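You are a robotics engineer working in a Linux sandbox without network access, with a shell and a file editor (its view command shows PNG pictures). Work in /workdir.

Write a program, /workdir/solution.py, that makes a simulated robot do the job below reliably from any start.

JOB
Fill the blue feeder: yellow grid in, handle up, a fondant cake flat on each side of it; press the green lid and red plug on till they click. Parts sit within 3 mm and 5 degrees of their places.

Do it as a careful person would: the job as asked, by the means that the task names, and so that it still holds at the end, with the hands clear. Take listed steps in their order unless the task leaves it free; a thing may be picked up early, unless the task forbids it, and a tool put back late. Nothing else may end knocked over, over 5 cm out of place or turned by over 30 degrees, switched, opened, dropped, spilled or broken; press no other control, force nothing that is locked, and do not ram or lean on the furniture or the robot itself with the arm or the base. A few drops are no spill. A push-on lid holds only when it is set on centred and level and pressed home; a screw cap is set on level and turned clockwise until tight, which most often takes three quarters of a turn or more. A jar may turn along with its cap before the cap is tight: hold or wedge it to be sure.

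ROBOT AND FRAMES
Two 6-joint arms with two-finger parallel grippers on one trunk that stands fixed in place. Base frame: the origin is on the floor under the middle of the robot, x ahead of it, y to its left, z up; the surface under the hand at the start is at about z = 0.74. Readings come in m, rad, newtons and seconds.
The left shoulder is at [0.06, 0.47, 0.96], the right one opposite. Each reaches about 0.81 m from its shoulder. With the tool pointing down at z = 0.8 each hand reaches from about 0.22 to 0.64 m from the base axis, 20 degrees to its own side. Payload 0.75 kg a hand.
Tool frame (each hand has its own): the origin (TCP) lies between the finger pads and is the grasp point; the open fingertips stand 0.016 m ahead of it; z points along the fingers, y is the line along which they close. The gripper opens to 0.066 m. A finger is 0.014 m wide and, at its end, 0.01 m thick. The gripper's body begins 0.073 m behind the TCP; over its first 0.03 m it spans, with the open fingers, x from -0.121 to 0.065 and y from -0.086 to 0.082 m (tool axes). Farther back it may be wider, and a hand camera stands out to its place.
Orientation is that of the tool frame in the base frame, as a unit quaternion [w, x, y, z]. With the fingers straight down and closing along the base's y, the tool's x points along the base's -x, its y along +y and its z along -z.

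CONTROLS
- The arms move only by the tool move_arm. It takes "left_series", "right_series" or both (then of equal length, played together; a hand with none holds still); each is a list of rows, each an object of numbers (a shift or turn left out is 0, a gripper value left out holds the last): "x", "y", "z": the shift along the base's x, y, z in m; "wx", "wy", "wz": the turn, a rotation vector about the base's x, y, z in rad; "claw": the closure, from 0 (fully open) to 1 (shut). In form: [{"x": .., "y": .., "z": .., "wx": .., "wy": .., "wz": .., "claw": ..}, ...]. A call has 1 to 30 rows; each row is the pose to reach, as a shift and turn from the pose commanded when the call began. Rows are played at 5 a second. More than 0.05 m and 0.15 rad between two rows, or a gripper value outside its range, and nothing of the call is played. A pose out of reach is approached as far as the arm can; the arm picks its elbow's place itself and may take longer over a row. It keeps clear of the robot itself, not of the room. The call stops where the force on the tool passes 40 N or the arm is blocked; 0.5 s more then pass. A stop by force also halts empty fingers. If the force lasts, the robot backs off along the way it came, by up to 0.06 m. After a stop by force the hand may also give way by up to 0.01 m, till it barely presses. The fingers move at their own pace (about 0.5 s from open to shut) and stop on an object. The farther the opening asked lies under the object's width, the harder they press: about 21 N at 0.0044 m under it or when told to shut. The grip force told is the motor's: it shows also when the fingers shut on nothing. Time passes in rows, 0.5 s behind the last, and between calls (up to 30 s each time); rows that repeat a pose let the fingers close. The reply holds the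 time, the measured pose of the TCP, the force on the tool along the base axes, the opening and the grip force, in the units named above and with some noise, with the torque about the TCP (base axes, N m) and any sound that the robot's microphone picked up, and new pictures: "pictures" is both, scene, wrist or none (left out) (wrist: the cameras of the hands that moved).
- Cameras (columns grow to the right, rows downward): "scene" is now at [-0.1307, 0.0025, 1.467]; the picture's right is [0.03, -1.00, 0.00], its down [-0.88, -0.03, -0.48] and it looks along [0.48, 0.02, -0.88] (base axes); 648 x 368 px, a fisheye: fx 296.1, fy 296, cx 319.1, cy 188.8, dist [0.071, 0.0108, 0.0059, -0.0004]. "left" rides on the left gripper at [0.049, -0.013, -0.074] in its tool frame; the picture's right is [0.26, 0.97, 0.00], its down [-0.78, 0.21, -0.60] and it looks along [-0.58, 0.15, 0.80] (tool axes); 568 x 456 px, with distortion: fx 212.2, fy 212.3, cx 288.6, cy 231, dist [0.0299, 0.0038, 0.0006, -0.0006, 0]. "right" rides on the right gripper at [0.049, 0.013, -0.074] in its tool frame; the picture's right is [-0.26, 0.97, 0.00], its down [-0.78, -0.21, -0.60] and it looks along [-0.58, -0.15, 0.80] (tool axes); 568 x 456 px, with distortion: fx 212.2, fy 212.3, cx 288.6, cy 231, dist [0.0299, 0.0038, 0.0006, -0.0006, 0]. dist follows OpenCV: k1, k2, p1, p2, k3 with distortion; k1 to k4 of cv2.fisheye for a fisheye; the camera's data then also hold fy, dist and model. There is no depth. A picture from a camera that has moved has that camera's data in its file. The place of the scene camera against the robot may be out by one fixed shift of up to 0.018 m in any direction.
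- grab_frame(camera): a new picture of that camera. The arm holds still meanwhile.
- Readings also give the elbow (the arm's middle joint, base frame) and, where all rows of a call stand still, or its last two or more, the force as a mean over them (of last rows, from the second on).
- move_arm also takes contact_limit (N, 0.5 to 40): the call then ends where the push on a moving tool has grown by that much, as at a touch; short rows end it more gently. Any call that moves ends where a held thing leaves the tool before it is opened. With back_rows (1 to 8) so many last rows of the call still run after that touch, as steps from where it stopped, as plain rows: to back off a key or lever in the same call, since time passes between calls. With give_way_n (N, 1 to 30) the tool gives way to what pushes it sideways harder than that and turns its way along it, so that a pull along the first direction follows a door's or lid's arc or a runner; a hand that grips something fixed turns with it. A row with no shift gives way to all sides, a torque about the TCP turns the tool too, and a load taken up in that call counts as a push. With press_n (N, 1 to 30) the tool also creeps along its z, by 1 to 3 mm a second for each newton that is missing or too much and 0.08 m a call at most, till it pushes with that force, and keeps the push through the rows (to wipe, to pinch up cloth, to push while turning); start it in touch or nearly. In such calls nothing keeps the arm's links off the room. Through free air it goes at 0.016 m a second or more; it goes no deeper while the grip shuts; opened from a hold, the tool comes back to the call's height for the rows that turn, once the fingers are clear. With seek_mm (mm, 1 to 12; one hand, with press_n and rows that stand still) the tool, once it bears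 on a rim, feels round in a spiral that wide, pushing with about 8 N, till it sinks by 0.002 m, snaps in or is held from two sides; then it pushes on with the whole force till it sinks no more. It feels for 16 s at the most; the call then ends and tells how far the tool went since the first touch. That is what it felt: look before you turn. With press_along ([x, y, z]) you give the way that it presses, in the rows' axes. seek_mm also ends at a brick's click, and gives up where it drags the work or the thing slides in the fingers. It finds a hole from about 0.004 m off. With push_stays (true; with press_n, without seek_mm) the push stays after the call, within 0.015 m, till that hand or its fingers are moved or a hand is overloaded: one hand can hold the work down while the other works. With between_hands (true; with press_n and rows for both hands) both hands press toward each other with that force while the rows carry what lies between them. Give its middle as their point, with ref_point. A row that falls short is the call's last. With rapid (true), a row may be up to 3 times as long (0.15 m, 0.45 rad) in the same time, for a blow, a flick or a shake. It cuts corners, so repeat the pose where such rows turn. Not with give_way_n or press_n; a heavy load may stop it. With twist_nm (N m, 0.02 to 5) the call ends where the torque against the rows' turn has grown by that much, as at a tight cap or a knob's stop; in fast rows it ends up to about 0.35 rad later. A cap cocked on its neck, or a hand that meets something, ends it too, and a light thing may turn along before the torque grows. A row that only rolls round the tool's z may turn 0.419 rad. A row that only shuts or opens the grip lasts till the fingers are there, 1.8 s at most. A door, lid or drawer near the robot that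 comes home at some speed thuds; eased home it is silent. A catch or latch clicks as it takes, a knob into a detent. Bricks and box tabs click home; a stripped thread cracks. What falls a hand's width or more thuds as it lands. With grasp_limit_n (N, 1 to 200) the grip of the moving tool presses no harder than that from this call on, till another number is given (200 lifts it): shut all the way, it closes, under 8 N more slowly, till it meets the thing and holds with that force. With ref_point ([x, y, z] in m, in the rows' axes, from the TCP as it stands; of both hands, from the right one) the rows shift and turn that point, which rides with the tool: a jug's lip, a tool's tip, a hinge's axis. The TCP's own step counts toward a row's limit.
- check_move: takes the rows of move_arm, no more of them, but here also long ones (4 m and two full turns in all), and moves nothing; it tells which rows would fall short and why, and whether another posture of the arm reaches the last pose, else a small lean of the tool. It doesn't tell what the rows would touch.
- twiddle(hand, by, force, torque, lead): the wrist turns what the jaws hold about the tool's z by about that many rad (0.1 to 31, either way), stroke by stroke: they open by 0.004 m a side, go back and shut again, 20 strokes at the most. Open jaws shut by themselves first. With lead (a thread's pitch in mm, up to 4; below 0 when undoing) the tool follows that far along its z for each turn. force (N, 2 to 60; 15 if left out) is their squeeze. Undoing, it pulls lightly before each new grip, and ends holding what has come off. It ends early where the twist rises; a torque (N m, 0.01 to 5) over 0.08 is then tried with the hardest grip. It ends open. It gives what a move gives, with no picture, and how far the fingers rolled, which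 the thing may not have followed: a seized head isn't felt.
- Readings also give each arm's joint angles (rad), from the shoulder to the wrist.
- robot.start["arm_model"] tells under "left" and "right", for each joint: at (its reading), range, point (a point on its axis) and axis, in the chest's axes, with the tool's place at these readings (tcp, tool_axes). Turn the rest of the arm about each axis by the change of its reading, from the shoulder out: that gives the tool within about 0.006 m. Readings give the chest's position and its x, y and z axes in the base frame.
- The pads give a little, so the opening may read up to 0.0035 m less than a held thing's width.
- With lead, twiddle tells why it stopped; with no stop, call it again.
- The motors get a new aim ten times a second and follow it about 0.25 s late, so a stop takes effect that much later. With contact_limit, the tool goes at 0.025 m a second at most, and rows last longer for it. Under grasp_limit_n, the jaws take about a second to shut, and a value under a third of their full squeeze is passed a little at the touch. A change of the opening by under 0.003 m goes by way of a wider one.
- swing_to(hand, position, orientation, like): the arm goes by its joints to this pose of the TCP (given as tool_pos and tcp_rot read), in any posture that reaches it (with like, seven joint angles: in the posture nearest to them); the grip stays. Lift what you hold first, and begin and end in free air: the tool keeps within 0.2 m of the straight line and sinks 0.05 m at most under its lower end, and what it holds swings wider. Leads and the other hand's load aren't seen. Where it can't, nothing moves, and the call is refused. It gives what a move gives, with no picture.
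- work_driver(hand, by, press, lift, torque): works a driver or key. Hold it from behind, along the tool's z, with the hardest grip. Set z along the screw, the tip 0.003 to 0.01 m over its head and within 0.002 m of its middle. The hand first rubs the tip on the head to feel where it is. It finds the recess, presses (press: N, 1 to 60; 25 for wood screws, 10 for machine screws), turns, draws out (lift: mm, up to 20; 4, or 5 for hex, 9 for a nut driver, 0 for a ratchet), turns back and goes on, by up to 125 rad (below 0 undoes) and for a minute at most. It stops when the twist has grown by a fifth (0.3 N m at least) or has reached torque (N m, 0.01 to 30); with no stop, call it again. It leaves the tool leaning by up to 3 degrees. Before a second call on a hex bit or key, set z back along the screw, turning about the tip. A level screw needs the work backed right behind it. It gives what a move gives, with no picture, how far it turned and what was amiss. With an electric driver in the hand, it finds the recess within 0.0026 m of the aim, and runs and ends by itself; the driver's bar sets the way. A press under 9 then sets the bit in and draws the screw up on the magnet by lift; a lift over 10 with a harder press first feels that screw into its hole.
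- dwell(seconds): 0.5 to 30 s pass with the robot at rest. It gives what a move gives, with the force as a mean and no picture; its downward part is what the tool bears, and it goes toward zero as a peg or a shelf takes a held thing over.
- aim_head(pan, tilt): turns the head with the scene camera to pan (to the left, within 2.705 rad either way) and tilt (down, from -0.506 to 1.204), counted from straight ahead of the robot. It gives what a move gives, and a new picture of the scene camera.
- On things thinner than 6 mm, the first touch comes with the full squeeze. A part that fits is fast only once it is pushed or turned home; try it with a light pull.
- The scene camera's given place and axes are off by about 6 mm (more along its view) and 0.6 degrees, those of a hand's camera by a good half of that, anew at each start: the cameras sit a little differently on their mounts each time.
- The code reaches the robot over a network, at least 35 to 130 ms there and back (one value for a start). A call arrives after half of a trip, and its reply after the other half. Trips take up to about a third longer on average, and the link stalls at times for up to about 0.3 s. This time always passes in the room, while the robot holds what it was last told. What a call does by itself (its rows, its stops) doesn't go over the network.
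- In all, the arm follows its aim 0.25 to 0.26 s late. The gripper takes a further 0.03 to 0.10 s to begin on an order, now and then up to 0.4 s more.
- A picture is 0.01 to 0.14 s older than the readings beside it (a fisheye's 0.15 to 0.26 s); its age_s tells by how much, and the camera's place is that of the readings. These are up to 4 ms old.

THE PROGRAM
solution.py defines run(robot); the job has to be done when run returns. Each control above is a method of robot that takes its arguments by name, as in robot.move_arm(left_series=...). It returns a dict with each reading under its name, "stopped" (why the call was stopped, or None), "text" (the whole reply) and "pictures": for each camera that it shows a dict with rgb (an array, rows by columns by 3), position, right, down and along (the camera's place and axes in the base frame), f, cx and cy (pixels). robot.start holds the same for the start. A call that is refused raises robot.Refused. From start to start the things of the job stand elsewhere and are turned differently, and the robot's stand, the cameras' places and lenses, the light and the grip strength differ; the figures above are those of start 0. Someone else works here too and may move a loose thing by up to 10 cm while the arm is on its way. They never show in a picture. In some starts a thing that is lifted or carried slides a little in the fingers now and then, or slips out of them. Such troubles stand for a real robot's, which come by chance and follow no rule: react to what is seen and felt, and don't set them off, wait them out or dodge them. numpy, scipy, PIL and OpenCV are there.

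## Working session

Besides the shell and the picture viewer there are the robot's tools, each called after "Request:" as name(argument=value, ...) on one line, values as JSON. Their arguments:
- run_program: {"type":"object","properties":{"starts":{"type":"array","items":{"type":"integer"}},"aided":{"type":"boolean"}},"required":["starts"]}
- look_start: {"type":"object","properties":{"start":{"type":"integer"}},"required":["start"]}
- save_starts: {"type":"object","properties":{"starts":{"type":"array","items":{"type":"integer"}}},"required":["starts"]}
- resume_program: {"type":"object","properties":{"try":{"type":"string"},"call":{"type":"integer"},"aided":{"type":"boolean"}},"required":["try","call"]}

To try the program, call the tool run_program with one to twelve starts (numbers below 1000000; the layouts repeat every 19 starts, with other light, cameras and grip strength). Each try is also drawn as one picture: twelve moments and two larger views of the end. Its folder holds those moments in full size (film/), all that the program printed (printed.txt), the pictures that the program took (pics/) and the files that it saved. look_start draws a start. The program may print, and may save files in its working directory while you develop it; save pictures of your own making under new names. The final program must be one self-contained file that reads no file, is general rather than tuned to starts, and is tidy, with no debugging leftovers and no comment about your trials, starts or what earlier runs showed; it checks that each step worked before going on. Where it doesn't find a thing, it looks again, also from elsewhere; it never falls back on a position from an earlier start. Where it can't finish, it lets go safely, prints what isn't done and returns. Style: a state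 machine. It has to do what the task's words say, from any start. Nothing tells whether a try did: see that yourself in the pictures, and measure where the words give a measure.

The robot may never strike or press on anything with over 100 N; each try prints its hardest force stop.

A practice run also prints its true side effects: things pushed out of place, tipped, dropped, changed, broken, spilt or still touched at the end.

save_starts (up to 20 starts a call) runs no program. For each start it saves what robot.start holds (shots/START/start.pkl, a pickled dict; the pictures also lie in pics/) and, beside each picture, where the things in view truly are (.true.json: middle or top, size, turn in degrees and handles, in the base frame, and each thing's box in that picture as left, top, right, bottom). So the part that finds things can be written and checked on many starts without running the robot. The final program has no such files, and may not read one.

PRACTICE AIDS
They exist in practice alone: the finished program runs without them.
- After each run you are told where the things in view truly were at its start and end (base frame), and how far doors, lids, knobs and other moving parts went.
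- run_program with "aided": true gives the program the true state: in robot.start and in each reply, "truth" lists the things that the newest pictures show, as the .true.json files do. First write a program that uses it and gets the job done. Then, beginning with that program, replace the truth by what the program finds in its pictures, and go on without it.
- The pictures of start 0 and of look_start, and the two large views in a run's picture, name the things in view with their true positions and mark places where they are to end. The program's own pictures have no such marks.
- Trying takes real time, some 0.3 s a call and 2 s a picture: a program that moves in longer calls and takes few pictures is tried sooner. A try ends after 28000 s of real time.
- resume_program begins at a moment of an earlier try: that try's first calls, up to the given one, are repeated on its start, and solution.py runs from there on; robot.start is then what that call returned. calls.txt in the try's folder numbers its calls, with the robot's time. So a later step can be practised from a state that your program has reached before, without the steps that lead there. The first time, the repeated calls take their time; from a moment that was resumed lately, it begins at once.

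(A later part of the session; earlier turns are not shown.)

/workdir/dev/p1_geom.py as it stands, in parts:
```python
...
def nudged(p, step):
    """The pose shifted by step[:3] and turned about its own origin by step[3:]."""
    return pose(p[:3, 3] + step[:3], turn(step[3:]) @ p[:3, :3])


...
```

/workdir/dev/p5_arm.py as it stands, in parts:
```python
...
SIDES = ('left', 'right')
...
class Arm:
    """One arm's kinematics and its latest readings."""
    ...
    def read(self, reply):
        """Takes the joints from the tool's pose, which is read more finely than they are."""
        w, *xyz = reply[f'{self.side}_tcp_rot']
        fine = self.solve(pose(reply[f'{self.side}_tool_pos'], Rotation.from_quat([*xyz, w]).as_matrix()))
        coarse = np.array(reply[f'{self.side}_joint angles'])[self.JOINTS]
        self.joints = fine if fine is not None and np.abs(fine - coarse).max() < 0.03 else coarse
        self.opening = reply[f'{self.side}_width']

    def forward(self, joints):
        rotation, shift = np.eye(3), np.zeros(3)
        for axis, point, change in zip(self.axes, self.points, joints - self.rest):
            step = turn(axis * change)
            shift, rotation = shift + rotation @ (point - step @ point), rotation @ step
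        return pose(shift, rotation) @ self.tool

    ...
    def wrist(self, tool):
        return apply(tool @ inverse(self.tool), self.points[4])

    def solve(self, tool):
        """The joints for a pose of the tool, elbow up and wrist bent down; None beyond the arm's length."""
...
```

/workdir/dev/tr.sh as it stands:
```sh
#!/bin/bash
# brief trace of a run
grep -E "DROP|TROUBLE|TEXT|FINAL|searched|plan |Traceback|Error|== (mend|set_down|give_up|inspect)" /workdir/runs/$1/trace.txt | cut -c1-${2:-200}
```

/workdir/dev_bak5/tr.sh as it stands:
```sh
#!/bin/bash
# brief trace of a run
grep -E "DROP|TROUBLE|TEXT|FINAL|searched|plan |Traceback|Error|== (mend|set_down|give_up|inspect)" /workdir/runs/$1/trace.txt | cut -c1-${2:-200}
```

```bash
cd /workdir; for s in 41 43 44 66; do echo "--- $s"; bash dev/tr.sh 023_start$s 190 | head -70; done
```

```text
--- 41
  5 plan lid right 0.0 tilt 0  0
 41    TEXT heard: snap
 45 FINAL offset lid [-0.1 -0.4 0.5 0.1 0.0 0.5] TRUE 0.0 0.0 z800 yaw0 feeder [384, -111, 767]
 45 plan plug right 0.0 tilt 0  0
 61    DROP plug travel 10 29
 63 TROUBLE dropped for the test
 67    searched ['left', 'right', 'scene'] missing [] EST [ 444. -228.  751.] tilt 177 TRUE [(435, -232, 751, 180)]
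 71    searched near EST [ 445. -228.  749.] tilt 178 TRUE [(435, -232, 751, 180)]
 71 plan plug right 62.7 tilt -21 righting 110
 88 == set_down plug
105    searched ['left', 'right', 'scene'] missing [] EST [ 406. -249.  753.] tilt 25 TRUE [(398, -255, 754, 55)]
107    searched near EST [ 407. -251.  754.] tilt 56 TRUE [(398, -255, 754, 55)]
107 plan plug right 7.4 tilt -6 righting 0
123 == set_down plug
148    searched ['left', 'right', 'scene'] missing [] EST [ 391. -248.  752.] tilt 0 TRUE [(382, -251, 751, 0)]
150    searched near EST [ 391. -248.  751.] tilt 0 TRUE [(382, -251, 751, 0)]
150 plan plug right 0.0 tilt 0  0
166    DROP plug late 10 13
168 TROUBLE dropped for the test
171    searched ['left', 'right', 'scene'] missing [] EST [ 455. -279.  755.] tilt 179 TRUE [(451, -287, 751, 180)]
176    searched near EST [ 460. -283.  749.] tilt 179 TRUE [(451, -287, 751, 180)]
176 plan plug right 62.5 tilt -19 righting 110
190 == set_down plug
206    searched ['left', 'right', 'scene'] missing [] EST [ 402. -259.  754.] tilt 54 TRUE [(395, -263, 754, 55)]
208    searched near EST [ 403. -261.  755.] tilt 71 TRUE [(395, -263, 754, 55)]
208 plan plug right 13.9 tilt 26 righting 20
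213 plan plug right 12.8 tilt -10  0
230    DROP plug travel 3 20
232 TROUBLE dropped for the test
236    searched ['left', 'right', 'scene'] missing [] EST [ 410. -247.  753.] tilt 56 TRUE [(402, -251, 754, 55)]
240    searched near EST [ 410. -247.  755.] tilt 55 TRUE [(402, -251, 754, 55)]
240 plan plug right 5.4 tilt 30 righting 0
245 plan plug right 6.0 tilt 31 righting 0
259 == set_down plug
278    TEXT stopped in row 1 (right hand): the force on the tool passed its limit at 40 N (the readings are from after the stop); the commanded pose is now the measured one
282    searched ['left', 'right', 'scene'] missing [] EST [ 468. -359.  752.] tilt 0 TRUE [(460, -363, 751, 0)]
285    searched near EST [ 468. -359.  751.] tilt 0 TRUE [(460, -363, 751, 0)]
285 plan plug right 0.0 tilt 0  0
314    TEXT heard: snap
318 FINAL offset plug [-0.1 0.1 -0.9 -0.2 0.0 0.0] TRUE 0.0 0.0 z817 yaw57 feeder [383, -112, 800]
--- 43
  4 plan lid right 5.5 tilt 25  0
 17    TEXT stopped in row 6 (right hand): the held thing left the tool; the commanded pose is now the measured one
 17 TROUBLE stopped in row 6 (right hand): the held thing left the tool; the commanded pose is now the measured one
 21    searched ['left', 'right', 'scene'] missing [] EST [ 457. -146.  754.] tilt 0 TRUE [(448, -153, 754, 0)]
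 21 plan lid right 4.2 tilt 25  0
 57    TEXT heard: snap
 61 FINAL offset lid [0.6 0.1 0.8 -0.2 -0.3 0.3] TRUE 0.0 0.0 z800 yaw0 feeder [478, 10, 767]
 61 plan plug right 3.8 tilt 25  0
 78    DROP plug travel 6 20
 80 TROUBLE dropped for the test
 83    searched ['left', 'right', 'scene'] missing [] EST [ 595. -110.  752.] tilt 0 TRUE [(587, -116, 752, 1)]
 86    searched near EST [ 597. -109.  751.] tilt 0 TRUE [(587, -116, 752, 1)]
 86 plan plug right 4.2 tilt 25  0
103    DROP plug late 12 13
105    TEXT heard: thud
105 TROUBLE dropped for the test
108    searched ['left', 'right', 'scene'] missing ['plug'] EST [485.  18. 860.] tilt 1 TRUE []
113    searched ['scene'] missing ['plug'] EST [485.  18. 860.] tilt 1 TRUE []
114    searched ['scene'] missing ['plug'] EST [485.  18. 860.] tilt 1 TRUE []
115    searched ['scene'] missing ['plug'] EST [485.  18. 860.] tilt 1 TRUE []
116    searched ['scene'] missing ['plug'] EST [485.  18. 860.] tilt 1 TRUE []
118    searched ['left'] missing ['plug'] EST [485.  18. 860.] tilt 1 TRUE [(113, 307, 14, 55)]
120    searched ['left'] missing ['plug'] EST [485.  18. 860.] tilt 1 TRUE []
122    searched ['left'] missing ['plug'] EST [485.  18. 860.] tilt 1 TRUE []
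124    searched ['left'] missing ['plug'] EST [485.  18. 860.] tilt 1 TRUE []
127    searched ['right'] missing ['plug'] EST [485.  18. 860.] tilt 1 TRUE [(113, 307, 14, 55)]
129    searched ['right'] missing ['plug'] EST [485.  18. 860.] tilt 1 TRUE []
131    searched ['right'] missing ['plug'] EST [485.  18. 860.] tilt 1 TRUE []
133    searched ['right'] missing ['plug'] EST [485.  18. 860.] tilt 1 TRUE [(113, 307, 14, 55)]
134 TROUBLE the plug is nowhere to be seen
136    searched ['left', 'right', 'scene'] missing ['plug'] EST [485.  18. 860.] tilt 1 TRUE [(113, 307, 14, 55)]
137    searched ['scene'] missing ['plug'] EST [485.  18. 860.] tilt 1 TRUE [(113, 307, 14, 55)]
138    searched ['scene'] missing ['plug'] EST [485.  18. 860.] tilt 1 TRUE [(113, 307, 14, 55)]
139    searched ['scene'] missing ['plug'] EST [485.  18. 860.] tilt 1 TRUE [(113, 307, 14, 55)]
140    searched ['scene'] missing ['plug'] EST [485.  18. 860.] tilt 1 TRUE [(113, 307, 14, 55)]
142    searched ['left'] missing ['plug'] EST [485.  18. 860.] tilt 1 TRUE [(113, 307, 14, 55)]
144    searched ['left'] missing ['plug'] EST [485.  18. 860.] tilt 1 TRUE [(113, 307, 14, 55)]
146    searched ['left'] missing ['plug'] EST [485.  18. 860.] tilt 1 TRUE [(113, 307, 14, 55)]
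148    searched ['left'] missing ['plug'] EST [485.  18. 860.] tilt 1 TRUE [(113, 307, 14, 55)]
151    searched ['right'] missing ['plug'] EST [485.  18. 860.] tilt 1 TRUE [(113, 307, 14, 55)]
153    searched ['right'] missing ['plug'] EST [485.  18. 860.] tilt 1 TRUE []
155    searched ['right'] missing ['plug'] EST [485.  18. 860.] tilt 1 TRUE []
157    searched ['right'] missing ['plug'] EST [485.  18. 860.] tilt 1 TRUE [(113, 307, 14, 55)]
158 TROUBLE the plug is nowhere to be seen
160    searched ['left', 'right', 'scene'] missing ['plug'] EST [485.  18. 860.] tilt 1 TRUE [(113, 307, 14, 55)]
161    searched ['scene'] missing ['plug'] EST [485.  18. 860.] tilt 1 TRUE [(113, 307, 14, 55)]
162    searched ['scene'] missing ['plug'] EST [485.  18. 860.] tilt 1 TRUE [(113, 307, 14, 55)]
163    searched ['scene'] missing ['plug'] EST [485.  18. 860.] tilt 1 TRUE [(113, 307, 14, 55)]
164    searched ['scene'] missing ['plug'] EST [485.  18. 860.] tilt 1 TRUE [(113, 307, 14, 55)]
166    searched ['left'] missing ['plug'] EST [485.  18. 860.] tilt 1 TRUE [(113, 307, 14, 55)]
168    searched ['left'] missing ['plug'] EST [485.  18. 860.] tilt 1 TRUE [(113, 307, 14, 55)]
170    searched ['left'] missing ['plug'] EST [485.  18. 860.] tilt 1 TRUE [(113, 307, 14, 55)]
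172    searched ['left'] missing ['plug'] EST [485.  18. 860.] tilt 1 TRUE [(113, 307, 14, 55)]
175    searched ['right'] missing ['plug'] EST [485.  18. 860.] tilt 1 TRUE [(113, 307, 14, 55)]
177    searched ['right'] missing ['plug'] EST [485.  18. 860.] tilt 1 TRUE []
179    searched ['right'] missing ['plug'] EST [485.  18. 860.] tilt 1 TRUE []
181    searched ['right'] missing ['plug'] EST [485.  18. 860.] tilt 1 TRUE [(113, 307, 14, 55)]
182 TROUBLE the plug is nowhere to be seen
184    searched ['left', 'right', 'scene'] missing ['plug'] EST [485.  18. 860.] tilt 1 TRUE [(113, 307, 14, 55)]
185    searched ['scene'] missing ['plug'] EST [485.  18. 860.] tilt 1 TRUE [(113, 307, 14, 55)]
186    searched ['scene'] missing ['plug'] EST [485.  18. 860.] tilt 1 TRUE [(113, 307, 14, 55)]
187    searched ['scene'] missing ['plug'] EST [485.  18. 860.] tilt 1 TRUE [(113, 307, 14, 55)]
188    searched ['scene'] missing ['plug'] EST [485.  18. 860.] tilt 1 TRUE [(113, 307, 14, 55)]
190    searched ['left'] missing ['plug'] EST [485.  18. 860.] tilt 1 TRUE [(113, 307, 14, 55)]
192    searched ['left'] missing ['plug'] EST [485.  18. 860.] tilt 1 TRUE [(113, 307, 14, 55)]
194    searched ['left'] missing ['plug'] EST [485.  18. 860.] tilt 1 TRUE [(113, 307, 14, 55)]
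196    searched ['left'] missing ['plug'] EST [485.  18. 860.] tilt 1 TRUE [(113, 307, 14, 55)]
199    searched ['right'] missing ['plug'] EST [485.  18. 860.] tilt 1 TRUE [(113, 307, 14, 55)]
201    searched ['right'] missing ['plug'] EST [485.  18. 860.] tilt 1 TRUE []
203    searched ['right'] missing ['plug'] EST [485.  18. 860.] tilt 1 TRUE []
--- 44
  4 plan lid left 2.8 tilt 20  0
 44    TEXT heard: snap
 48 FINAL offset lid [0.0 -0.1 0.5 -0.3 -0.3 -0.4] TRUE 0.0 0.0 z800 yaw0 feeder [395, 105, 767]
 48 plan plug right 5.7 tilt 30  0
 65    DROP plug travel 17 30
 67 TROUBLE dropped for the test
 71    searched ['left', 'right', 'scene'] missing [] EST [333. -50. 752.] tilt 55 TRUE [(331, -54, 754, 55)]
 75    searched near EST [334. -50. 752.] tilt 55 TRUE [(331, -54, 754, 55)]
 75 plan plug right 4.3 tilt 30 righting 0
 80 plan plug right 4.3 tilt 31 righting 0
 94 == set_down plug
112    searched ['left', 'right', 'scene'] missing [] EST [ 329. -155.  751.] tilt 0 TRUE [(327, -158, 751, 0)]
115    searched near EST [ 329. -155.  751.] tilt 0 TRUE [(327, -158, 751, 0)]
115 plan plug right 5.9 tilt 30  0
131    DROP plug late 27 30
133 TROUBLE dropped for the test
137    searched ['left', 'right', 'scene'] missing [] EST [371.  13. 751.] tilt 177 TRUE [(368, 8, 751, 180)]
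141    searched near EST [373.  11. 750.] tilt 180 TRUE [(368, 8, 751, 180)]
141 plan plug right 60.6 tilt -25 righting 105
158 == set_down plug
175    searched ['left', 'right', 'scene'] missing [] EST [ 322. -145.  751.] tilt 52 TRUE [(318, -147, 754, 55)]
181    searched near EST [ 322. -146.  749.] tilt 51 TRUE [(318, -147, 754, 55)]
181 plan plug right 3.5 tilt 26 righting 0
184 plan plug right 3.6 tilt 27 righting 0
186 plan plug right 3.6 tilt 27 righting 0
188 plan plug right 3.6 tilt 27 righting 0
190 plan plug right 3.6 tilt 27 righting 0
192 plan plug right 5.0 tilt -22  0
212    DROP plug travel 7 30
214 TROUBLE dropped for the test
214 == give_up plug
--- 66
  4 plan lid left 8.9 tilt 35  0
 15 TROUBLE the lid isn't where it was
 17    searched ['left', 'right', 'scene'] missing [] EST [ 406. -102.  754.] tilt 0 TRUE [(412, -104, 754, 0)]
 17 plan lid left 7.3 tilt 30  0
 37    TEXT stopped in row 13 (left hand): the held thing left the tool; the commanded pose is now the measured one
 37 TROUBLE stopped in row 13 (left hand): the held thing left the tool; the commanded pose is now the measured one
 41    searched ['left', 'right', 'scene'] missing [] EST [463. -45. 787.] tilt 32 TRUE [(471, -46, 785, 32)]
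 41 plan lid right 13.1 tilt -6  0
 65 TROUBLE the lid hasn't come above its place
 67 == set_down lid
 87    searched ['left', 'right', 'scene'] missing [] EST [464. -45. 785.] tilt 31 TRUE [(470, -46, 784, 32)]
 87 plan lid right 13.6 tilt -5  0
105 TROUBLE the lid hasn't come above its place
110 TROUBLE a pose is out of reach of the right hand
157    TEXT heard: snap
161 FINAL offset lid [-0.3 0.1 0.4 0.2 -0.0 -0.1] TRUE 0.0 0.0 z800 yaw0 feeder [480, 44, 767]
161 plan plug right 5.2 tilt 30  0
180    DROP plug travel 11 30
182 TROUBLE dropped for the test
186    searched ['left', 'right', 'scene'] missing ['plug'] EST [524. -66. 820.] tilt 4 TRUE [(454, -42, 751, 180)]
190    searched ['scene'] missing [] EST [431. -45. 751.] tilt 0 TRUE [(454, -42, 751, 180)]
193    searched near EST [448. -41. 747.] tilt 178 TRUE [(454, -42, 751, 180)]
193 == inspect plug
200 plan plug right 63.1 tilt -23 righting 110
214 == set_down plug
232    searched ['left', 'right', 'scene'] missing [] EST [ 412. -114.  753.] tilt 55 TRUE [(416, -117, 754, 55)]
235    searched near EST [ 411. -113.  753.] tilt 56 TRUE [(416, -117, 754, 55)]
235 plan plug right 4.5 tilt -21 righting 0
248 == set_down plug
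265    searched ['left', 'right', 'scene'] missing [] EST [ 406. -101.  751.] tilt 0 TRUE [(410, -104, 751, 0)]
267    searched near EST [ 406. -100.  751.] tilt 0 TRUE [(410, -104, 751, 0)]
267 plan plug right 5.2 tilt 30  0
283    DROP plug late 29 30
285 TROUBLE dropped for the test
288    searched ['left', 'right', 'scene'] missing [] EST [519. -65. 749.] tilt 94 TRUE [(523, -70, 754, 55)]
291    searched near EST [519. -66. 751.] tilt 57 TRUE [(523, -70, 754, 55)]
291 plan plug right 17.0 tilt -2  0
309    DROP plug travel 13 30
311 TROUBLE dropped for the test
315    searched ['left', 'right', 'scene'] missing [] EST [597. -75. 752.] tilt 178 TRUE [(601, -78, 751, 180)]
319    searched near EST [598. -74. 751.] tilt 177 TRUE [(601, -78, 751, 180)]
319 plan plug right 64.6 tilt 52 righting 105
335 == set_down plug
351    searched ['left', 'right', 'scene'] missing [] EST [ 416. -111.  752.] tilt 55 TRUE [(420, -114, 754, 55)]
354    searched near EST [ 417. -111.  752.] tilt 55 TRUE [(420, -114, 754, 55)]
354 plan plug right 5.1 tilt -15 righting 0
368 == set_down plug
385    searched ['left', 'right', 'scene'] missing [] EST [ 407. -100.  751.] tilt 0 TRUE [(411, -102, 751, 0)]
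387    searched near EST [407. -99. 751.] tilt 0 TRUE [(411, -102, 751, 0)]
387 plan plug right 5.3 tilt 30  0
435    TEXT heard: snap
439 FINAL offset plug [-0.3 0.2 -1.0 -0.2 0.1 0.0] TRUE 0.0 0.0 z817 yaw-34 feeder [479, 44, 800]
```

```bash
cd /workdir; awk '$1>=240 && $1<=282' runs/023_start41/trace.txt | cut -c1-220; echo ---; awk '$1>=181 && $1<=196' runs/023_start44/trace.txt | cut -c1-220; echo ---;  awk '$1>=37 && $1<=135' runs/023_start66/trace.txt | cut -c1-220
```

```text
240    see plug[418.4 -251.7 8.2 -48.3 -30.3 52.5]0.99  plug[417.7 -249.0 7.6 -36.4 -32.9 54.2]0.92  plug[417.2 -246.1 5.7 -25.5 -36.8 39.9]0.94  plug[396.7 -243.2 6.2 28.9 43.6 57.1]0.53  plug[409.6 -231.4 15.8 79.0 -62
240    searched near EST [ 410. -247.  755.] tilt 55 TRUE [(402, -251, 754, 55)]
240 == choose plug
240 plan plug right 5.4 tilt 30 righting 0
240 == approach plug
245    see r:plug 0.92/73/1
245 == choose plug
245 plan plug right 6.0 tilt 31 righting 0
245 == approach plug
247    see r:plug 0.88/67/0
247 == reach plug
249    see r:plug 0.85/41/1
255    steer 1.6/23 0.9/19 0.5/15 0.5/12 0.3/8 0.3/4 0.6/-0 [-0.7 -0.5 -0.4 0.2 -0.3 0.1]
256    see r:plug 0.91/50/0
256    grip error [-0.9 -0.6 -0.7 0.2 -0.3 0.1]
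256 == grasp plug
257    width 0.0284
259    see r:plug 0.84/43/0
259    in hand [-0.8 -0.2 -1.1 -0.2 0.6 -0.0]
259 == carry plug
259 == set_down plug
277    steer 1.5/28 0.8/24 0.2/20 0.4/17 0.2/12 0.1/8 0.7/5 0.7/2 0.5/2 0.5/2 0.5/2 0.5/2 0.5/2 0.6/2 0.5/2 0.6/2 [0.9 0.3 2.1 0.3 -0.4 0.1]
278    TEXT stopped in row 1 (right hand): the force on the tool passed its limit at 40 N (the readings are from after the stop); the commanded pose is now the measured one
279 == locate plug
281    see l:lid -  s:lid 0.95/170/0  r:lid -
282    see plug[468.2 -359.2 0.0 -0.0 0.0 90.0]1.15  plug[461.3 -356.8 0.1 39.2 14.2 88.6]0.98  plug[465.6 -353.7 0.1 36.9 -10.7 87.2]0.94  plug[467.6 -358.3 30.4 126.3 126.3 -1.6]1.05  plug[473.9 -353.0 -0.7 9.9 -37.5 8
282    searched ['left', 'right', 'scene'] missing [] EST [ 468. -359.  752.] tilt 0 TRUE [(460, -363, 751, 0)]
---
181    see plug[317.6 -138.3 1.6 49.7 15.2 29.4]1.03  plug[320.6 -137.2 2.4 49.9 2.2 36.4]0.92  plug[313.6 -149.9 1.9 -9.1 54.3 21.7]0.68  plug[329.7 -157.3 10.6 -93.1 -33.9 30.7]0.77  plug[323.8 -147.7 25.7 174.0 38.7 -
181    searched near EST [ 322. -146.  749.] tilt 51 TRUE [(318, -147, 754, 55)]
181 == choose plug
181 plan plug right 3.5 tilt 26 righting 0
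181 == approach plug
184    see r:plug 0.90/72/4
184 == choose plug
184 plan plug right 3.6 tilt 27 righting 0
184 == approach plug
186    see r:plug 0.89/70/1
186 == choose plug
186 plan plug right 3.6 tilt 27 righting 0
186 == approach plug
188    see r:plug 0.91/68/0
188 == choose plug
188 plan plug right 3.6 tilt 27 righting 0
188 == approach plug
190    see r:plug 0.89/67/0
190 == choose plug
190 plan plug right 3.6 tilt 27 righting 0
190 == approach plug
192    see r:plug 0.88/67/0
192 == choose plug
192 plan plug right 5.0 tilt -22  0
192 == approach plug
195    see r:plug 0.92/89/1
195 == reach plug
---
 37    TEXT stopped in row 13 (left hand): the held thing left the tool; the commanded pose is now the measured one
 37 TROUBLE stopped in row 13 (left hand): the held thing left the tool; the commanded pose is now the measured one
 37 == recover lid
 38 == locate lid
 40    see r:feed 0.10/4/-1  s:feed 0.62/195/1  l:feed 0.49/78/-1
 41    see lid[466.6 -36.6 34.7 24.2 -25.3 86.0]1.16  lid[462.9 -37.6 34.8 24.3 -25.1 85.5]1.21  lid[457.4 -40.7 29.4 -0.1 -49.4 171.4]0.18  lid[460.1 14.2 62.9 43.3 -18.8 42.2]0.00  lid[482.3 -40.6 55.5 0.1 -3.1 175.8]0
 41    searched ['left', 'right', 'scene'] missing [] EST [463. -45. 787.] tilt 32 TRUE [(471, -46, 785, 32)]
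 41 == choose lid
 41 plan lid right 13.1 tilt -6  0
 41 == approach lid
 47    see r:lid 0.84/195/2
 47 == reach lid
 49    see r:lid 0.79/183/0
 56    steer 1.7/20 1.1/15 0.8/15 1.0/11 0.2/6 1.1/4 1.0/4 0.9/1 [0.9 0.9 1.1 1.3 -0.4 -0.2]
 57    see r:lid 0.69/148/1
 57    grip error [0.9 1.0 0.8 1.4 -0.4 -0.0]
 57 == grasp lid
 58    width 0.0369
 60    see r:lid 0.69/137/2
 60    in hand [-1.7 0.6 0.5 -0.3 -1.5 0.2]
 60 == carry lid
 62    see l:feed 0.91/356/1  s:feed 0.90/233/1  r:feed 0.69/26/2
 65    see r:lid 0.64/144/0  l:lid 0.88/68/1  l:feed 0.96/344/2  s:lid 0.85/223/1  s:feed 0.87/195/1  r:feed -
 65    offset [18.2 -7.8 61.5 -21.0 0.7 -44.5] in hand [-1.7 0.5 0.5 -0.3 -1.5 0.2] TRUE 19.8 -2.7 z859 yaw-44 feeder [481, 46, 767]
 65 TROUBLE the lid hasn't come above its place
 65 == recover lid
 67    see r:lid 0.64/150/0
 67 == carry lid
 67 == set_down lid
 82    steer 0.4/31 0.4/28 0.2/27 0.5/25 0.8/23 1.0/20 0.8/15 2.0/7 0.8/6 1.3/4 0.8/2 0.8/2 0.6/1 [0.7 0.3 1.4 0.5 -0.7 -0.2]
 84 == locate lid
 86    see l:feed 0.81/330/1  s:feed 0.64/223/1  r:feed 0.36/74/-1
 87    see lid[464.5 -37.7 33.5 24.0 -25.0 85.4]1.51  lid[464.1 -36.7 33.5 24.1 -25.0 85.4]1.48  lid[462.4 1.6 48.4 6.2 41.6 -145.7]0.14  lid[467.9 -23.4 59.9 -1.9 -47.3 171.5]0.15  lid[461.6 -36.2 33.8 23.9 -24.8 85.8]1
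 87    searched ['left', 'right', 'scene'] missing [] EST [464. -45. 785.] tilt 31 TRUE [(470, -46, 784, 32)]
 87 == choose lid
 87 plan lid right 13.6 tilt -5  0
 87 == approach lid
 90    see r:lid 0.89/219/1
 90 == reach lid
 92    see r:lid 0.80/184/0
 96    steer 1.1/21 0.3/18 0.4/13 0.2/9 0.9/1 [-0.5 -1.2 1.2 -0.3 -0.3 -0.1]
 97    see r:lid 0.71/147/0
 97    grip error [-0.7 -1.3 1.1 -0.4 -0.3 -0.0]
 97 == grasp lid
 98    width 0.0369
100    see r:lid 0.71/134/1
100    in hand [1.5 0.4 0.9 0.2 0.2 0.1]
100 == carry lid
102    see l:feed 0.92/370/1  s:feed 0.89/232/1  r:feed 0.58/17/-1
105    see r:lid 0.66/150/79  l:lid 0.62/74/1  l:feed 0.95/303/3  s:lid 0.91/257/0  s:feed 0.86/185/1  r:feed -
105    offset [19.5 -10.3 50.1 -25.0 -1.6 -52.3] in hand [0.6 0.3 1.1 1.3 0.3 2.8] TRUE 22.6 -6.0 z848 yaw-51 feeder [482, 47, 767]
105 TROUBLE the lid hasn't come above its place
105 == recover lid
107    see r:lid 0.66/157/0
107 == carry lid
108    see l:feed 0.95/355/2  s:feed 0.86/239/1  r:feed -
110    see r:lid 0.58/138/2  l:lid 0.59/163/7  l:feed 0.91/234/3  s:lid 0.97/188/1  s:feed 0.89/163/0  r:feed 0.92/56/14
110    offset [-0.5 -0.6 55.2 -1.5 -0.0 0.3] in hand [0.3 0.2 1.1 1.3 0.3 3.0] TRUE -0.1 -1.0 z854 yaw0 feeder [482, 47, 767]
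110 == align lid
110 TROUBLE a pose is out of reach of the right hand
110 == recover lid
112    see r:lid 0.54/108/1
112 == carry lid
113    see l:feed 0.94/324/4  s:feed 0.88/185/0  r:feed 0.75/25/-1
115    see r:lid 0.73/136/3  l:lid 0.57/187/4  l:feed 0.90/208/1  s:lid 0.95/170/3  s:feed 0.85/150/0  r:feed 0.89/52/3
115    offset [-1.0 4.2 43.6 -0.2 -1.0 -0.4] in hand [-0.0 0.4 1.5 1.2 0.5 2.7] TRUE -0.6 4.1 z842 yaw-1 feeder [482, 47, 767]
115 == align lid
125    steer 10.7/-6 1.3/2 1.9/-9 1.6/-4 1.1/-4 1.1/-4 1.2/-5 1.8/-9 0.8/-8 [-0.3 0.6 -8.4 0.2 0.2 0.1]
126    see r:lid 0.62/122/38  l:lid 0.83/276/15  l:feed 0.95/104/8  s:lid 0.96/160/1  s:feed 0.95/96/0  r:feed 0.77/30/3
126    offset [-3.0 2.6 7.1 -0.4 -0.1 -0.4] in hand [0.9 0.2 1.4 0.9 1.2 3.1] TRUE -2.7 3.3 z807 yaw-1 feeder [481, 46, 767]
```

```bash
cd /workdir; cat > /tmp/q.py <<'EOF'
exec(open('/workdir/dev/lib.py').read())
log=pickle.load(open(f'runs/{sys.argv[1]}/log.pkl','rb')); side=sys.argv[4]
for i in range(int(sys.argv[2]),int(sys.argv[3])+1):
    n,kw,r,ex=log[i]; rows=kw.get(side+'_series') or []
    print(i,n,len(rows),'t%.1f'%r['t'],'F',r[side+'_contact_force'],'p',r[side+'_tool_pos'],'q',np.array(r[side+'_joint angles'])[[0,1,3,4,5,6]],'w',r[side+'_width'],{k:round(v,4) for k,v in rows[-1].items()} if rows and '-r' in sys.argv else '')
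EOF
cp /tmp/q.py dev/q.py; python3 dev/q.py 023_start41 260 280 right; python3 dev/q.py 023_start66 60 66 right -r;  python3 dev/q.py 023_start66 100 127 right
```

```text
260 move_arm 30 t673.4 F [-10.1, -3.6, 0.9] p [0.4661, -0.3572, 0.8127] q [ 0.3   0.68  1.43 -0.07  1.39  0.45] w 0.0284 
261 move_arm 6 t675.2 F [-8.8, -2.1, 1.9] p [0.4666, -0.3634, 0.8009] q [0.23 0.77 1.34 0.05 1.49 0.22] w 0.0284 
262 move_arm 3 t676.4 F [2.3, 0.5, 3.2] p [0.4658, -0.3678, 0.7882] q [0.23 0.78 1.37 0.04 1.45 0.21] w 0.0284 
263 move_arm 1 t677.1 F [-1.8, -1.1, 1.8] p [0.4671, -0.3673, 0.7836] q [0.23 0.79 1.37 0.04 1.43 0.21] w 0.0284 
264 move_arm 1 t677.9 F [-1.2, -0.4, 3.0] p [0.4672, -0.3662, 0.7804] q [0.23 0.79 1.37 0.04 1.42 0.2 ] w 0.0284 
265 move_arm 1 t678.6 F [-3.4, -0.7, 3.8] p [0.4663, -0.366, 0.7767] q [0.23 0.8  1.37 0.04 1.42 0.2 ] w 0.0284 
266 move_arm 1 t679.4 F [-1.3, -1.1, 4.0] p [0.467, -0.366, 0.7724] q [0.23 0.81 1.37 0.04 1.4  0.2 ] w 0.0284 
267 move_arm 1 t680.1 F [-2.9, -0.7, 3.4] p [0.4669, -0.3661, 0.7683] q [0.23 0.82 1.37 0.04 1.4  0.2 ] w 0.0284 
268 move_arm 1 t680.9 F [1.0, 0.5, 4.6] p [0.4677, -0.3659, 0.7654] q [0.23 0.82 1.37 0.04 1.38 0.2 ] w 0.0284 
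269 move_arm 1 t681.7 F [-4.1, -0.9, 7.4] p [0.4676, -0.3658, 0.7623] q [0.23 0.83 1.37 0.04 1.38 0.2 ] w 0.0284 
270 move_arm 1 t682.4 F [0.3, -0.6, 9.2] p [0.4674, -0.3659, 0.7623] q [0.23 0.83 1.37 0.04 1.38 0.2 ] w 0.0284 
271 move_arm 1 t683.2 F [-1.4, -1.3, 11.0] p [0.4674, -0.3659, 0.7622] q [0.23 0.83 1.37 0.04 1.38 0.2 ] w 0.0284 
272 move_arm 1 t684.0 F [-6.9, -1.5, 15.6] p [0.4674, -0.3659, 0.7621] q [0.23 0.83 1.37 0.04 1.38 0.2 ] w 0.0284 
273 move_arm 1 t684.7 F [-8.2, -1.9, 19.1] p [0.4674, -0.3659, 0.762] q [0.23 0.83 1.37 0.04 1.38 0.2 ] w 0.0284 
274 move_arm 1 t685.5 F [-5.6, -2.5, 20.3] p [0.4674, -0.3659, 0.762] q [0.23 0.83 1.37 0.04 1.38 0.2 ] w 0.0284 
275 move_arm 1 t686.2 F [-2.9, -0.7, 22.1] p [0.4675, -0.3659, 0.762] q [0.23 0.83 1.36 0.04 1.38 0.2 ] w 0.0284 
276 move_arm 1 t687.0 F [-8.4, -1.8, 24.5] p [0.4675, -0.3659, 0.762] q [0.23 0.83 1.36 0.04 1.38 0.2 ] w 0.0284 
277 move_arm 1 t687.7 F [-9.2, -1.7, 26.2] p [0.4676, -0.3659, 0.762] q [0.23 0.83 1.36 0.04 1.39 0.2 ] w 0.0284 
278 move_arm 1 t688.5 F [1.0, -0.3, 0.1] p [0.4672, -0.3652, 0.7596] q [0.23 0.84 1.36 0.04 1.38 0.21] w 0.0374 
279 move_arm 11 t691.2 F [0.2, 0.3, -6.1] p [0.4784, -0.3632, 0.8412] q [0.23 0.7  1.31 0.04 1.54 0.21] w 0.0374 
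280 move_arm 1 t692.2 F [8.2, 1.9, -2.9] p [0.4799, -0.3628, 0.8437] q [0.23 0.69 1.31 0.04 1.53 0.21] w 0.0659 
60 move_arm 1 t166.3 F [1.2, 1.3, -7.1] p [0.473, -0.0514, 0.8308] q [0.73 0.98 0.77 0.18 1.35 2.6 ] w 0.0369 {'z': 0.0}
61 move_arm 0 t171.9 F [6.8, 5.9, -5.7] p [0.4736, -0.0506, 0.8336] q [0.73 0.97 0.77 0.18 1.35 2.6 ] w 0.0369 
62 move_arm 1 t172.7 F [6.8, 4.4, -5.1] p [0.4737, -0.0506, 0.8339] q [0.73 0.97 0.77 0.18 1.35 2.6 ] w 0.0369 {'z': 0.0}
63 move_arm 30 t180.4 F [-14.3, -14.3, -2.4] p [0.4846, 0.0071, 0.8701] q [0.77 1.08 0.45 0.23 1.38 0.99] w 0.0369 {'x': 0.0064, 'y': 0.0562, 'z': 0.0195, 'wx': 0.127, 'wy': -0.4903, 'wz': 1.6039}
64 move_arm 29 t183.8 F [-1.8, -2.2, 1.2] p [0.4838, 0.0275, 0.8784] q [0.8  1.17 0.27 0.23 1.42 0.3 ] w 0.0369 {'x': -0.003, 'y': 0.0435, 'z': -0.0149, 'wx': -0.0226, 'wy': -0.6157, 'wz': 1.4675}
65 move_arm 1 t184.5 F [-2.0, -1.4, 1.1] p [0.4838, 0.0275, 0.8783] q [0.8  1.17 0.27 0.23 1.42 0.3 ] w 0.0369 {'z': 0.0}
66 move_arm 4 t187.1 F [0.8, 1.1, -6.4] p [0.4844, 0.0283, 0.8874] q [0.8  1.15 0.27 0.23 1.42 0.29] w 0.0369 {'x': 0.0026, 'y': 0.0027, 'z': 0.0346, 'wx': 0.0378, 'wy': -0.0368, 'wz': -0.0}
100 move_arm 1 t258.4 F [0.6, 1.0, -6.1] p [0.4694, -0.0527, 0.8297] q [0.74 0.98 0.75 0.16 1.38 2.62] w 0.0369 
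101 move_arm 0 t260.3 F [1.2, 2.6, -5.7] p [0.4694, -0.0524, 0.8308] q [0.74 0.98 0.75 0.16 1.38 2.62] w 0.0369 
102 move_arm 1 t261.1 F [1.9, 1.9, -5.0] p [0.4695, -0.0523, 0.8312] q [0.74 0.98 0.75 0.16 1.38 2.62] w 0.0369 
103 move_arm 30 t268.5 F [-13.5, -13.3, -1.0] p [0.4838, 0.0065, 0.8685] q [0.77 1.08 0.46 0.24 1.38 1.02] w 0.0367 
104 move_arm 29 t271.5 F [-1.1, -0.1, -6.4] p [0.4847, 0.0267, 0.8696] q [0.79 1.22 0.19 0.24 1.46 0.4 ] w 0.0367 
105 move_arm 1 t272.2 F [-0.5, 0.2, -5.8] p [0.4842, 0.0262, 0.8677] q [0.79 1.22 0.19 0.24 1.46 0.4 ] w 0.0367 
106 move_arm 5 t274.6 F [1.4, 1.2, -5.8] p [0.4878, 0.0298, 0.9104] q [0.79 1.15 0.2  0.24 1.45 0.4 ] w 0.0367 
107 move_arm 1 t275.4 F [1.2, 1.2, -6.5] p [0.4878, 0.0298, 0.9108] q [0.79 1.15 0.2  0.24 1.45 0.4 ] w 0.0367 
108 move_arm 1 t276.7 F [1.4, 1.8, -6.1] p [0.4877, 0.0301, 0.9114] q [0.79 1.15 0.2  0.24 1.45 0.4 ] w 0.0367 
109 move_arm 21 t281.9 F [-1.6, -2.6, 0.8] p [0.4826, 0.0505, 0.8758] q [ 0.81  1.25  0.13  0.28  1.4  -0.58] w 0.0367 
110 move_arm 1 t282.6 F [-1.8, -1.6, 0.2] p [0.4826, 0.0505, 0.8755] q [ 0.81  1.25  0.13  0.28  1.4  -0.58] w 0.0367 
111 move_arm 3 t284.8 F [7.3, 8.3, 4.0] p [0.4828, 0.0526, 0.8941] q [ 0.81  1.25  0.09  0.29  1.41 -0.58] w 0.0367 
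112 move_arm 1 t285.6 F [7.5, 8.3, 3.7] p [0.4828, 0.0526, 0.8941] q [ 0.81  1.25  0.08  0.29  1.41 -0.58] w 0.0367 
113 move_arm 1 t286.9 F [6.8, 7.3, 4.3] p [0.4828, 0.0527, 0.8942] q [ 0.81  1.25  0.08  0.29  1.41 -0.58] w 0.0367 
114 move_arm 11 t290.2 F [1.5, 2.4, 2.6] p [0.4867, 0.0513, 0.8636] q [ 0.81  1.25  0.18  0.26  1.35 -0.58] w 0.0367 
115 move_arm 1 t290.9 F [1.4, 1.0, 2.4] p [0.4867, 0.0514, 0.8635] q [ 0.81  1.25  0.18  0.26  1.35 -0.58] w 0.0367 
116 move_arm 4 t293.6 F [6.1, 7.2, 2.6] p [0.4802, 0.0458, 0.849] q [ 0.81  1.    0.74  0.3   0.99 -0.69] w 0.0367 
117 move_arm 3 t294.7 F [-14.8, -15.8, 0.8] p [0.4777, 0.0443, 0.8293] q [ 0.81  1.1   0.59  0.29  1.11 -0.65] w 0.0367 
118 move_arm 1 t295.7 F [-13.0, -13.8, 0.5] p [0.484, 0.0493, 0.8381] q [ 0.81  1.11  0.54  0.29  1.11 -0.65] w 0.0367 
119 move_arm 1 t296.7 F [-10.8, -11.4, 1.5] p [0.4828, 0.0481, 0.8266] q [ 0.81  1.11  0.57  0.3   1.09 -0.66] w 0.0368 
120 move_arm 1 t297.4 F [-4.0, -4.3, 0.6] p [0.484, 0.0501, 0.832] q [ 0.81  1.12  0.55  0.3   1.1  -0.67] w 0.0368 
121 move_arm 1 t298.2 F [-3.1, -2.5, 0.0] p [0.4832, 0.0502, 0.8315] q [ 0.81  1.12  0.55  0.3   1.1  -0.67] w 0.0368 
122 move_arm 1 t299.0 F [2.8, 3.0, 1.3] p [0.4831, 0.0502, 0.8314] q [ 0.81  1.12  0.55  0.3   1.1  -0.67] w 0.0368 
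123 move_arm 1 t299.8 F [-3.4, -3.4, -0.7] p [0.4832, 0.0487, 0.8307] q [ 0.81  1.12  0.55  0.29  1.1  -0.67] w 0.0368 
124 move_arm 1 t300.5 F [7.3, 7.0, -0.4] p [0.4831, 0.0483, 0.8269] q [ 0.81  1.12  0.56  0.29  1.09 -0.66] w 0.0368 
125 move_arm 1 t301.3 F [9.9, 10.1, -0.1] p [0.4829, 0.0499, 0.8272] q [ 0.81  1.12  0.56  0.3   1.09 -0.67] w 0.0368 
126 move_arm 1 t302.1 F [8.5, 9.6, 0.1] p [0.4828, 0.0499, 0.8273] q [ 0.81  1.12  0.56  0.3   1.09 -0.67] w 0.0368 
127 move_arm 4 t304.4 F [19.0, 19.3, -2.5] p [0.4815, 0.0487, 0.8407] q [ 0.81  1.09  0.58  0.3   1.1  -0.67] w 0.0364 
```

```bash
cd /workdir; cat > /tmp/q2.py <<'EOF'
exec(open('/workdir/dev/lib.py').read())
log=pickle.load(open(f'runs/023_start66/log.pkl','rb'))
print(log[64][2]['text'])
a=Arm('right',log[0][2])
for e in np.arange(0,1.3,.1):
    q=np.array([.8,1.1,e,0,1.2,0]); print(round(e,1),round(np.linalg.norm(a.wrist(a.forward(q))-a.shoulder),4),end=' | ')
print(a.limits)
# commanded joints of the rows in calls 63, 64
for i in (63,64):
    a.read(log[i-1][2]); o=a.forward(a.joints)
    for r in log[i][1]['right_series'][::4]: print(i,a.solve(nudged(o,np.array([r[k] for k in ('x','y','z','wx','wy','wz')]))))
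for run in sorted(glob.glob('runs/022*')):
    log=pickle.load(open(run+'/log.pkl','rb')); print(run,[min(r[2][s+'_joint angles'][3] for r in log) for s in SIDES],[min(r[2][s+'_joint angles'][5] for r in log) for s in SIDES])
EOF
python3 /tmp/q2.py
```

```text
t: 183.8
left_tool_pos: [0.4636, 0.1828, 0.9044]
left_tcp_rot: [0.311, 0.519, 0.764, -0.224]
left_contact_force: [-2.3, 1.3, 1.4]
left_moment: [0.01, 0.06, -0.13]
left_width: 0.0656
left_grip_force: 0.0
left_joint angles: [0.41, 0.311, 0.0, 1.911, 1.091, 0.616, -1.616]
left_elbow: [0.1938, 0.4115, 1.2276]
right_tool_pos: [0.4838, 0.0275, 0.8784]
right_tcp_rot: [0.061, -0.241, 0.953, 0.173]
right_contact_force: [-1.8, -2.2, 1.2]
right_moment: [-0.17, 0.12, -0.01]
right_width: 0.0369
right_grip_force: 25.6
right_joint angles: [0.796, 1.166, 0.0, 0.267, 0.232, 1.422, 0.298]
right_elbow: [0.2687, -0.2551, 1.0249]
right hand out of reach, approached as far as the arm can: row 14 (row 14: joint 2 at its end (1 is at the shoulder); short by 0.01 m and 0.052 rad)
right joints allow a turn about the tool's z of: [2.618, -3.316]
chest position: [0.0001, 0.0, 0.9601]
chest axes: [[1.0, 0.0, 0.0], [0.0, 1.0, 0.0], [0.0, 0.0, 1.0]]
head pan, tilt: [0.051, 0.951]
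0.0 0.6029 | 0.1 0.6051 | 0.2 0.6058 | 0.3 0.605 | 0.4 0.6027 | 0.5 0.5988 | 0.6 0.5935 | 0.7 0.5867 | 0.8 0.5784 | 0.9 0.5687 | 1.0 0.5575 | 1.1 0.545 | 1.2 0.5311 | [[-3.05  3.05]
 [-1.82  1.22]
 [ 0.03  3.11]
 [-3.05  3.05]
 [-1.83  2.2 ]
 [-3.05  3.05]]
63 [0.73 0.94 0.77 0.18 1.35 2.6 ]
63 [0.75 0.96 0.75 0.19 1.33 2.38]
63 [0.75 0.97 0.74 0.18 1.31 2.18]
63 [0.76 0.98 0.72 0.18 1.3  1.94]
63 [0.77 0.98 0.7  0.18 1.28 1.7 ]
63 [0.77 0.97 0.7  0.19 1.26 1.53]
63 [0.78 0.98 0.69 0.19 1.24 1.29]
63 [0.79 0.99 0.68 0.19 1.22 1.05]
64 [0.77 1.09 0.43 0.23 1.39 0.94]
64 [0.78 1.09 0.38 0.23 1.4  0.77]
64 None
64 None
64 None
64 None
64 None
64 None
runs/022_start57 [1.225, 0.567] [0.553, 0.513]
runs/022_start58 [0.709, 0.735] [0.618, 0.545]
runs/022_start61 [0.977, 0.819] [0.564, 0.511]
runs/022_start62 [0.635, 0.723] [0.826, 0.515]
runs/022_start64 [1.011, 0.824] [0.546, 0.562]
runs/022_start75 [0.464, 0.848] [0.421, 0.506]
```

```bash
cd /workdir; cat > /tmp/q2.py <<'EOF'
exec(open('/workdir/dev/lib.py').read())
for run in sorted(glob.glob('runs/022*'))+['runs/020_start38','runs/018_start27','runs/018_start34','runs/009_start21']:
    try: log=pickle.load(open(run+'/log.pkl','rb'))
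    except Exception as e: print(run,e); continue
    st=None; out={}
    for i,r in enumerate(log):
        for s in SIDES:
            e=r[2][s+'_joint angles'][3]
            if e<0.72: out.setdefault((st,s),[]).append((i,e))
        for n,_ in r[3].get('states',[]): st=n
    print(run,{k:(v[0][0],v[-1][0],min(e for _,e in v)) for k,v in out.items()})
    print('   reach texts',[i for i,r in enumerate(log) if 'out of reach' in r[2]['text']])
EOF
python3 /tmp/q2.py; python3 dev/t7.py 2 3 5 8 15 18 1 9 16
```

```text
runs/022_start57 {(None, 'right'): (0, 0, 0.567), ('survey', 'right'): (1, 1, 0.567)}
   reach texts []
runs/022_start58 {('carry', 'left'): (133, 134, 0.709)}
   reach texts []
runs/022_start61 {}
   reach texts []
runs/022_start62 {('carry', 'left'): (118, 177, 0.635), ('approach', 'left'): (162, 165, 0.707), ('reach', 'left'): (166, 173, 0.705), ('grasp', 'left'): (174, 176, 0.705)}
   reach texts []
runs/022_start64 {}
   reach texts []
runs/022_start75 {('carry', 'left'): (34, 214, 0.464), ('recover', 'left'): (51, 52, 0.716), ('align', 'left'): (165, 165, 0.71), ('release', 'left'): (195, 195, 0.667), ('check', 'left'): (196, 196, 0.667), ('approach', 'left'): (197, 200, 0.66), ('reach', 'left'): (201, 210, 0.658), ('grasp', 'left'): (211, 213, 0.658)}
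   reach texts []
runs/020_start38 {}
   reach texts []
runs/018_start27 {(None, 'left'): (25, 206, 0.34)}
   reach texts []
runs/018_start34 {(None, 'right'): (7, 8, 0.717), (None, 'left'): (252, 253, 0.597)}
   reach texts []
runs/009_start21 {}
   reach texts []
2: | grid l c19 t-30 v0.26/42/-150 | firs l c4 t20 v0.22/42/-135 | seco l c15 t-40 v0.26/42/-135 | lid r c5 t-25 v0.26/42/120 | plug r c5 t-30 v0.26/42/120  3.1s
3: | grid l c18 t-30 v0.26/32/-45 | firs l c5 t-30 v0.26/32/-60 | seco l c11 t-40 v0.26/42/-135 | lid r c0 t0 v0.26/32/150 | plug r c0 t0 v0.26/32/105  2.6s
5: | grid l c11 t20 v0.22/42/-135 | firs l c2 t20 v0.22/42/-135 | seco l c11 t-35 v0.26/42/-135 | lid r c3 t20 v0.22/42/90 | plug r c3 t-25 v0.26/32/75  3.1s
8: | grid l c11 t20 v0.22/42/-135 | firs l c15 t-20 v0.26/32/-150 | seco l c18 t-30 v0.26/32/-165 | lid r c11 t-40 v0.22/32/105 | plug r c10 t-35 v0.26/42/90  2.8s
15: | grid r c14 t20 v0.22/42/120 | firs l c4 t20 v0.22/42/-60 | seco l c21 t-50 v0.22/32/-60 | lid r c0 t0 v0.26/32/135 | plug r c0 t0 v0.26/32/165  2.7s
18: | grid l c15 t20 v0.22/42/-135 | firs l c3 t20 v0.22/42/-135 | seco l c14 t-40 v0.26/42/-135 | lid r c13 t-40 v0.22/32/120 | plug r c9 t-35 v0.26/42/90  4.0s
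1: | grid l c6 t10 v0.26/42/-150 | firs l c1 t10 v0.26/42/-120 | seco l c4 t20 v0.22/42/-135 | lid r c7 t-35 v0.26/42/120 | plug r c7 t-35 v0.22/32/120  3.8s
9: | grid l c6 t10 v0.22/32/-120 | firs l c1 t10 v0.26/42/-120 | seco l c4 t20 v0.22/42/-120 | lid l c9 t-35 v0.26/42/-120 | plug r c6 t-30 v0.26/42/105  2.8s
16: | grid l c5 t10 v0.22/32/-105 | firs l c1 t-10 v0.26/32/180 | seco l c1 t10 v0.22/32/-105 | lid r c10 t-30 v0.26/32/90 | plug r c7 t-35 v0.22/32/105  3.7s
```

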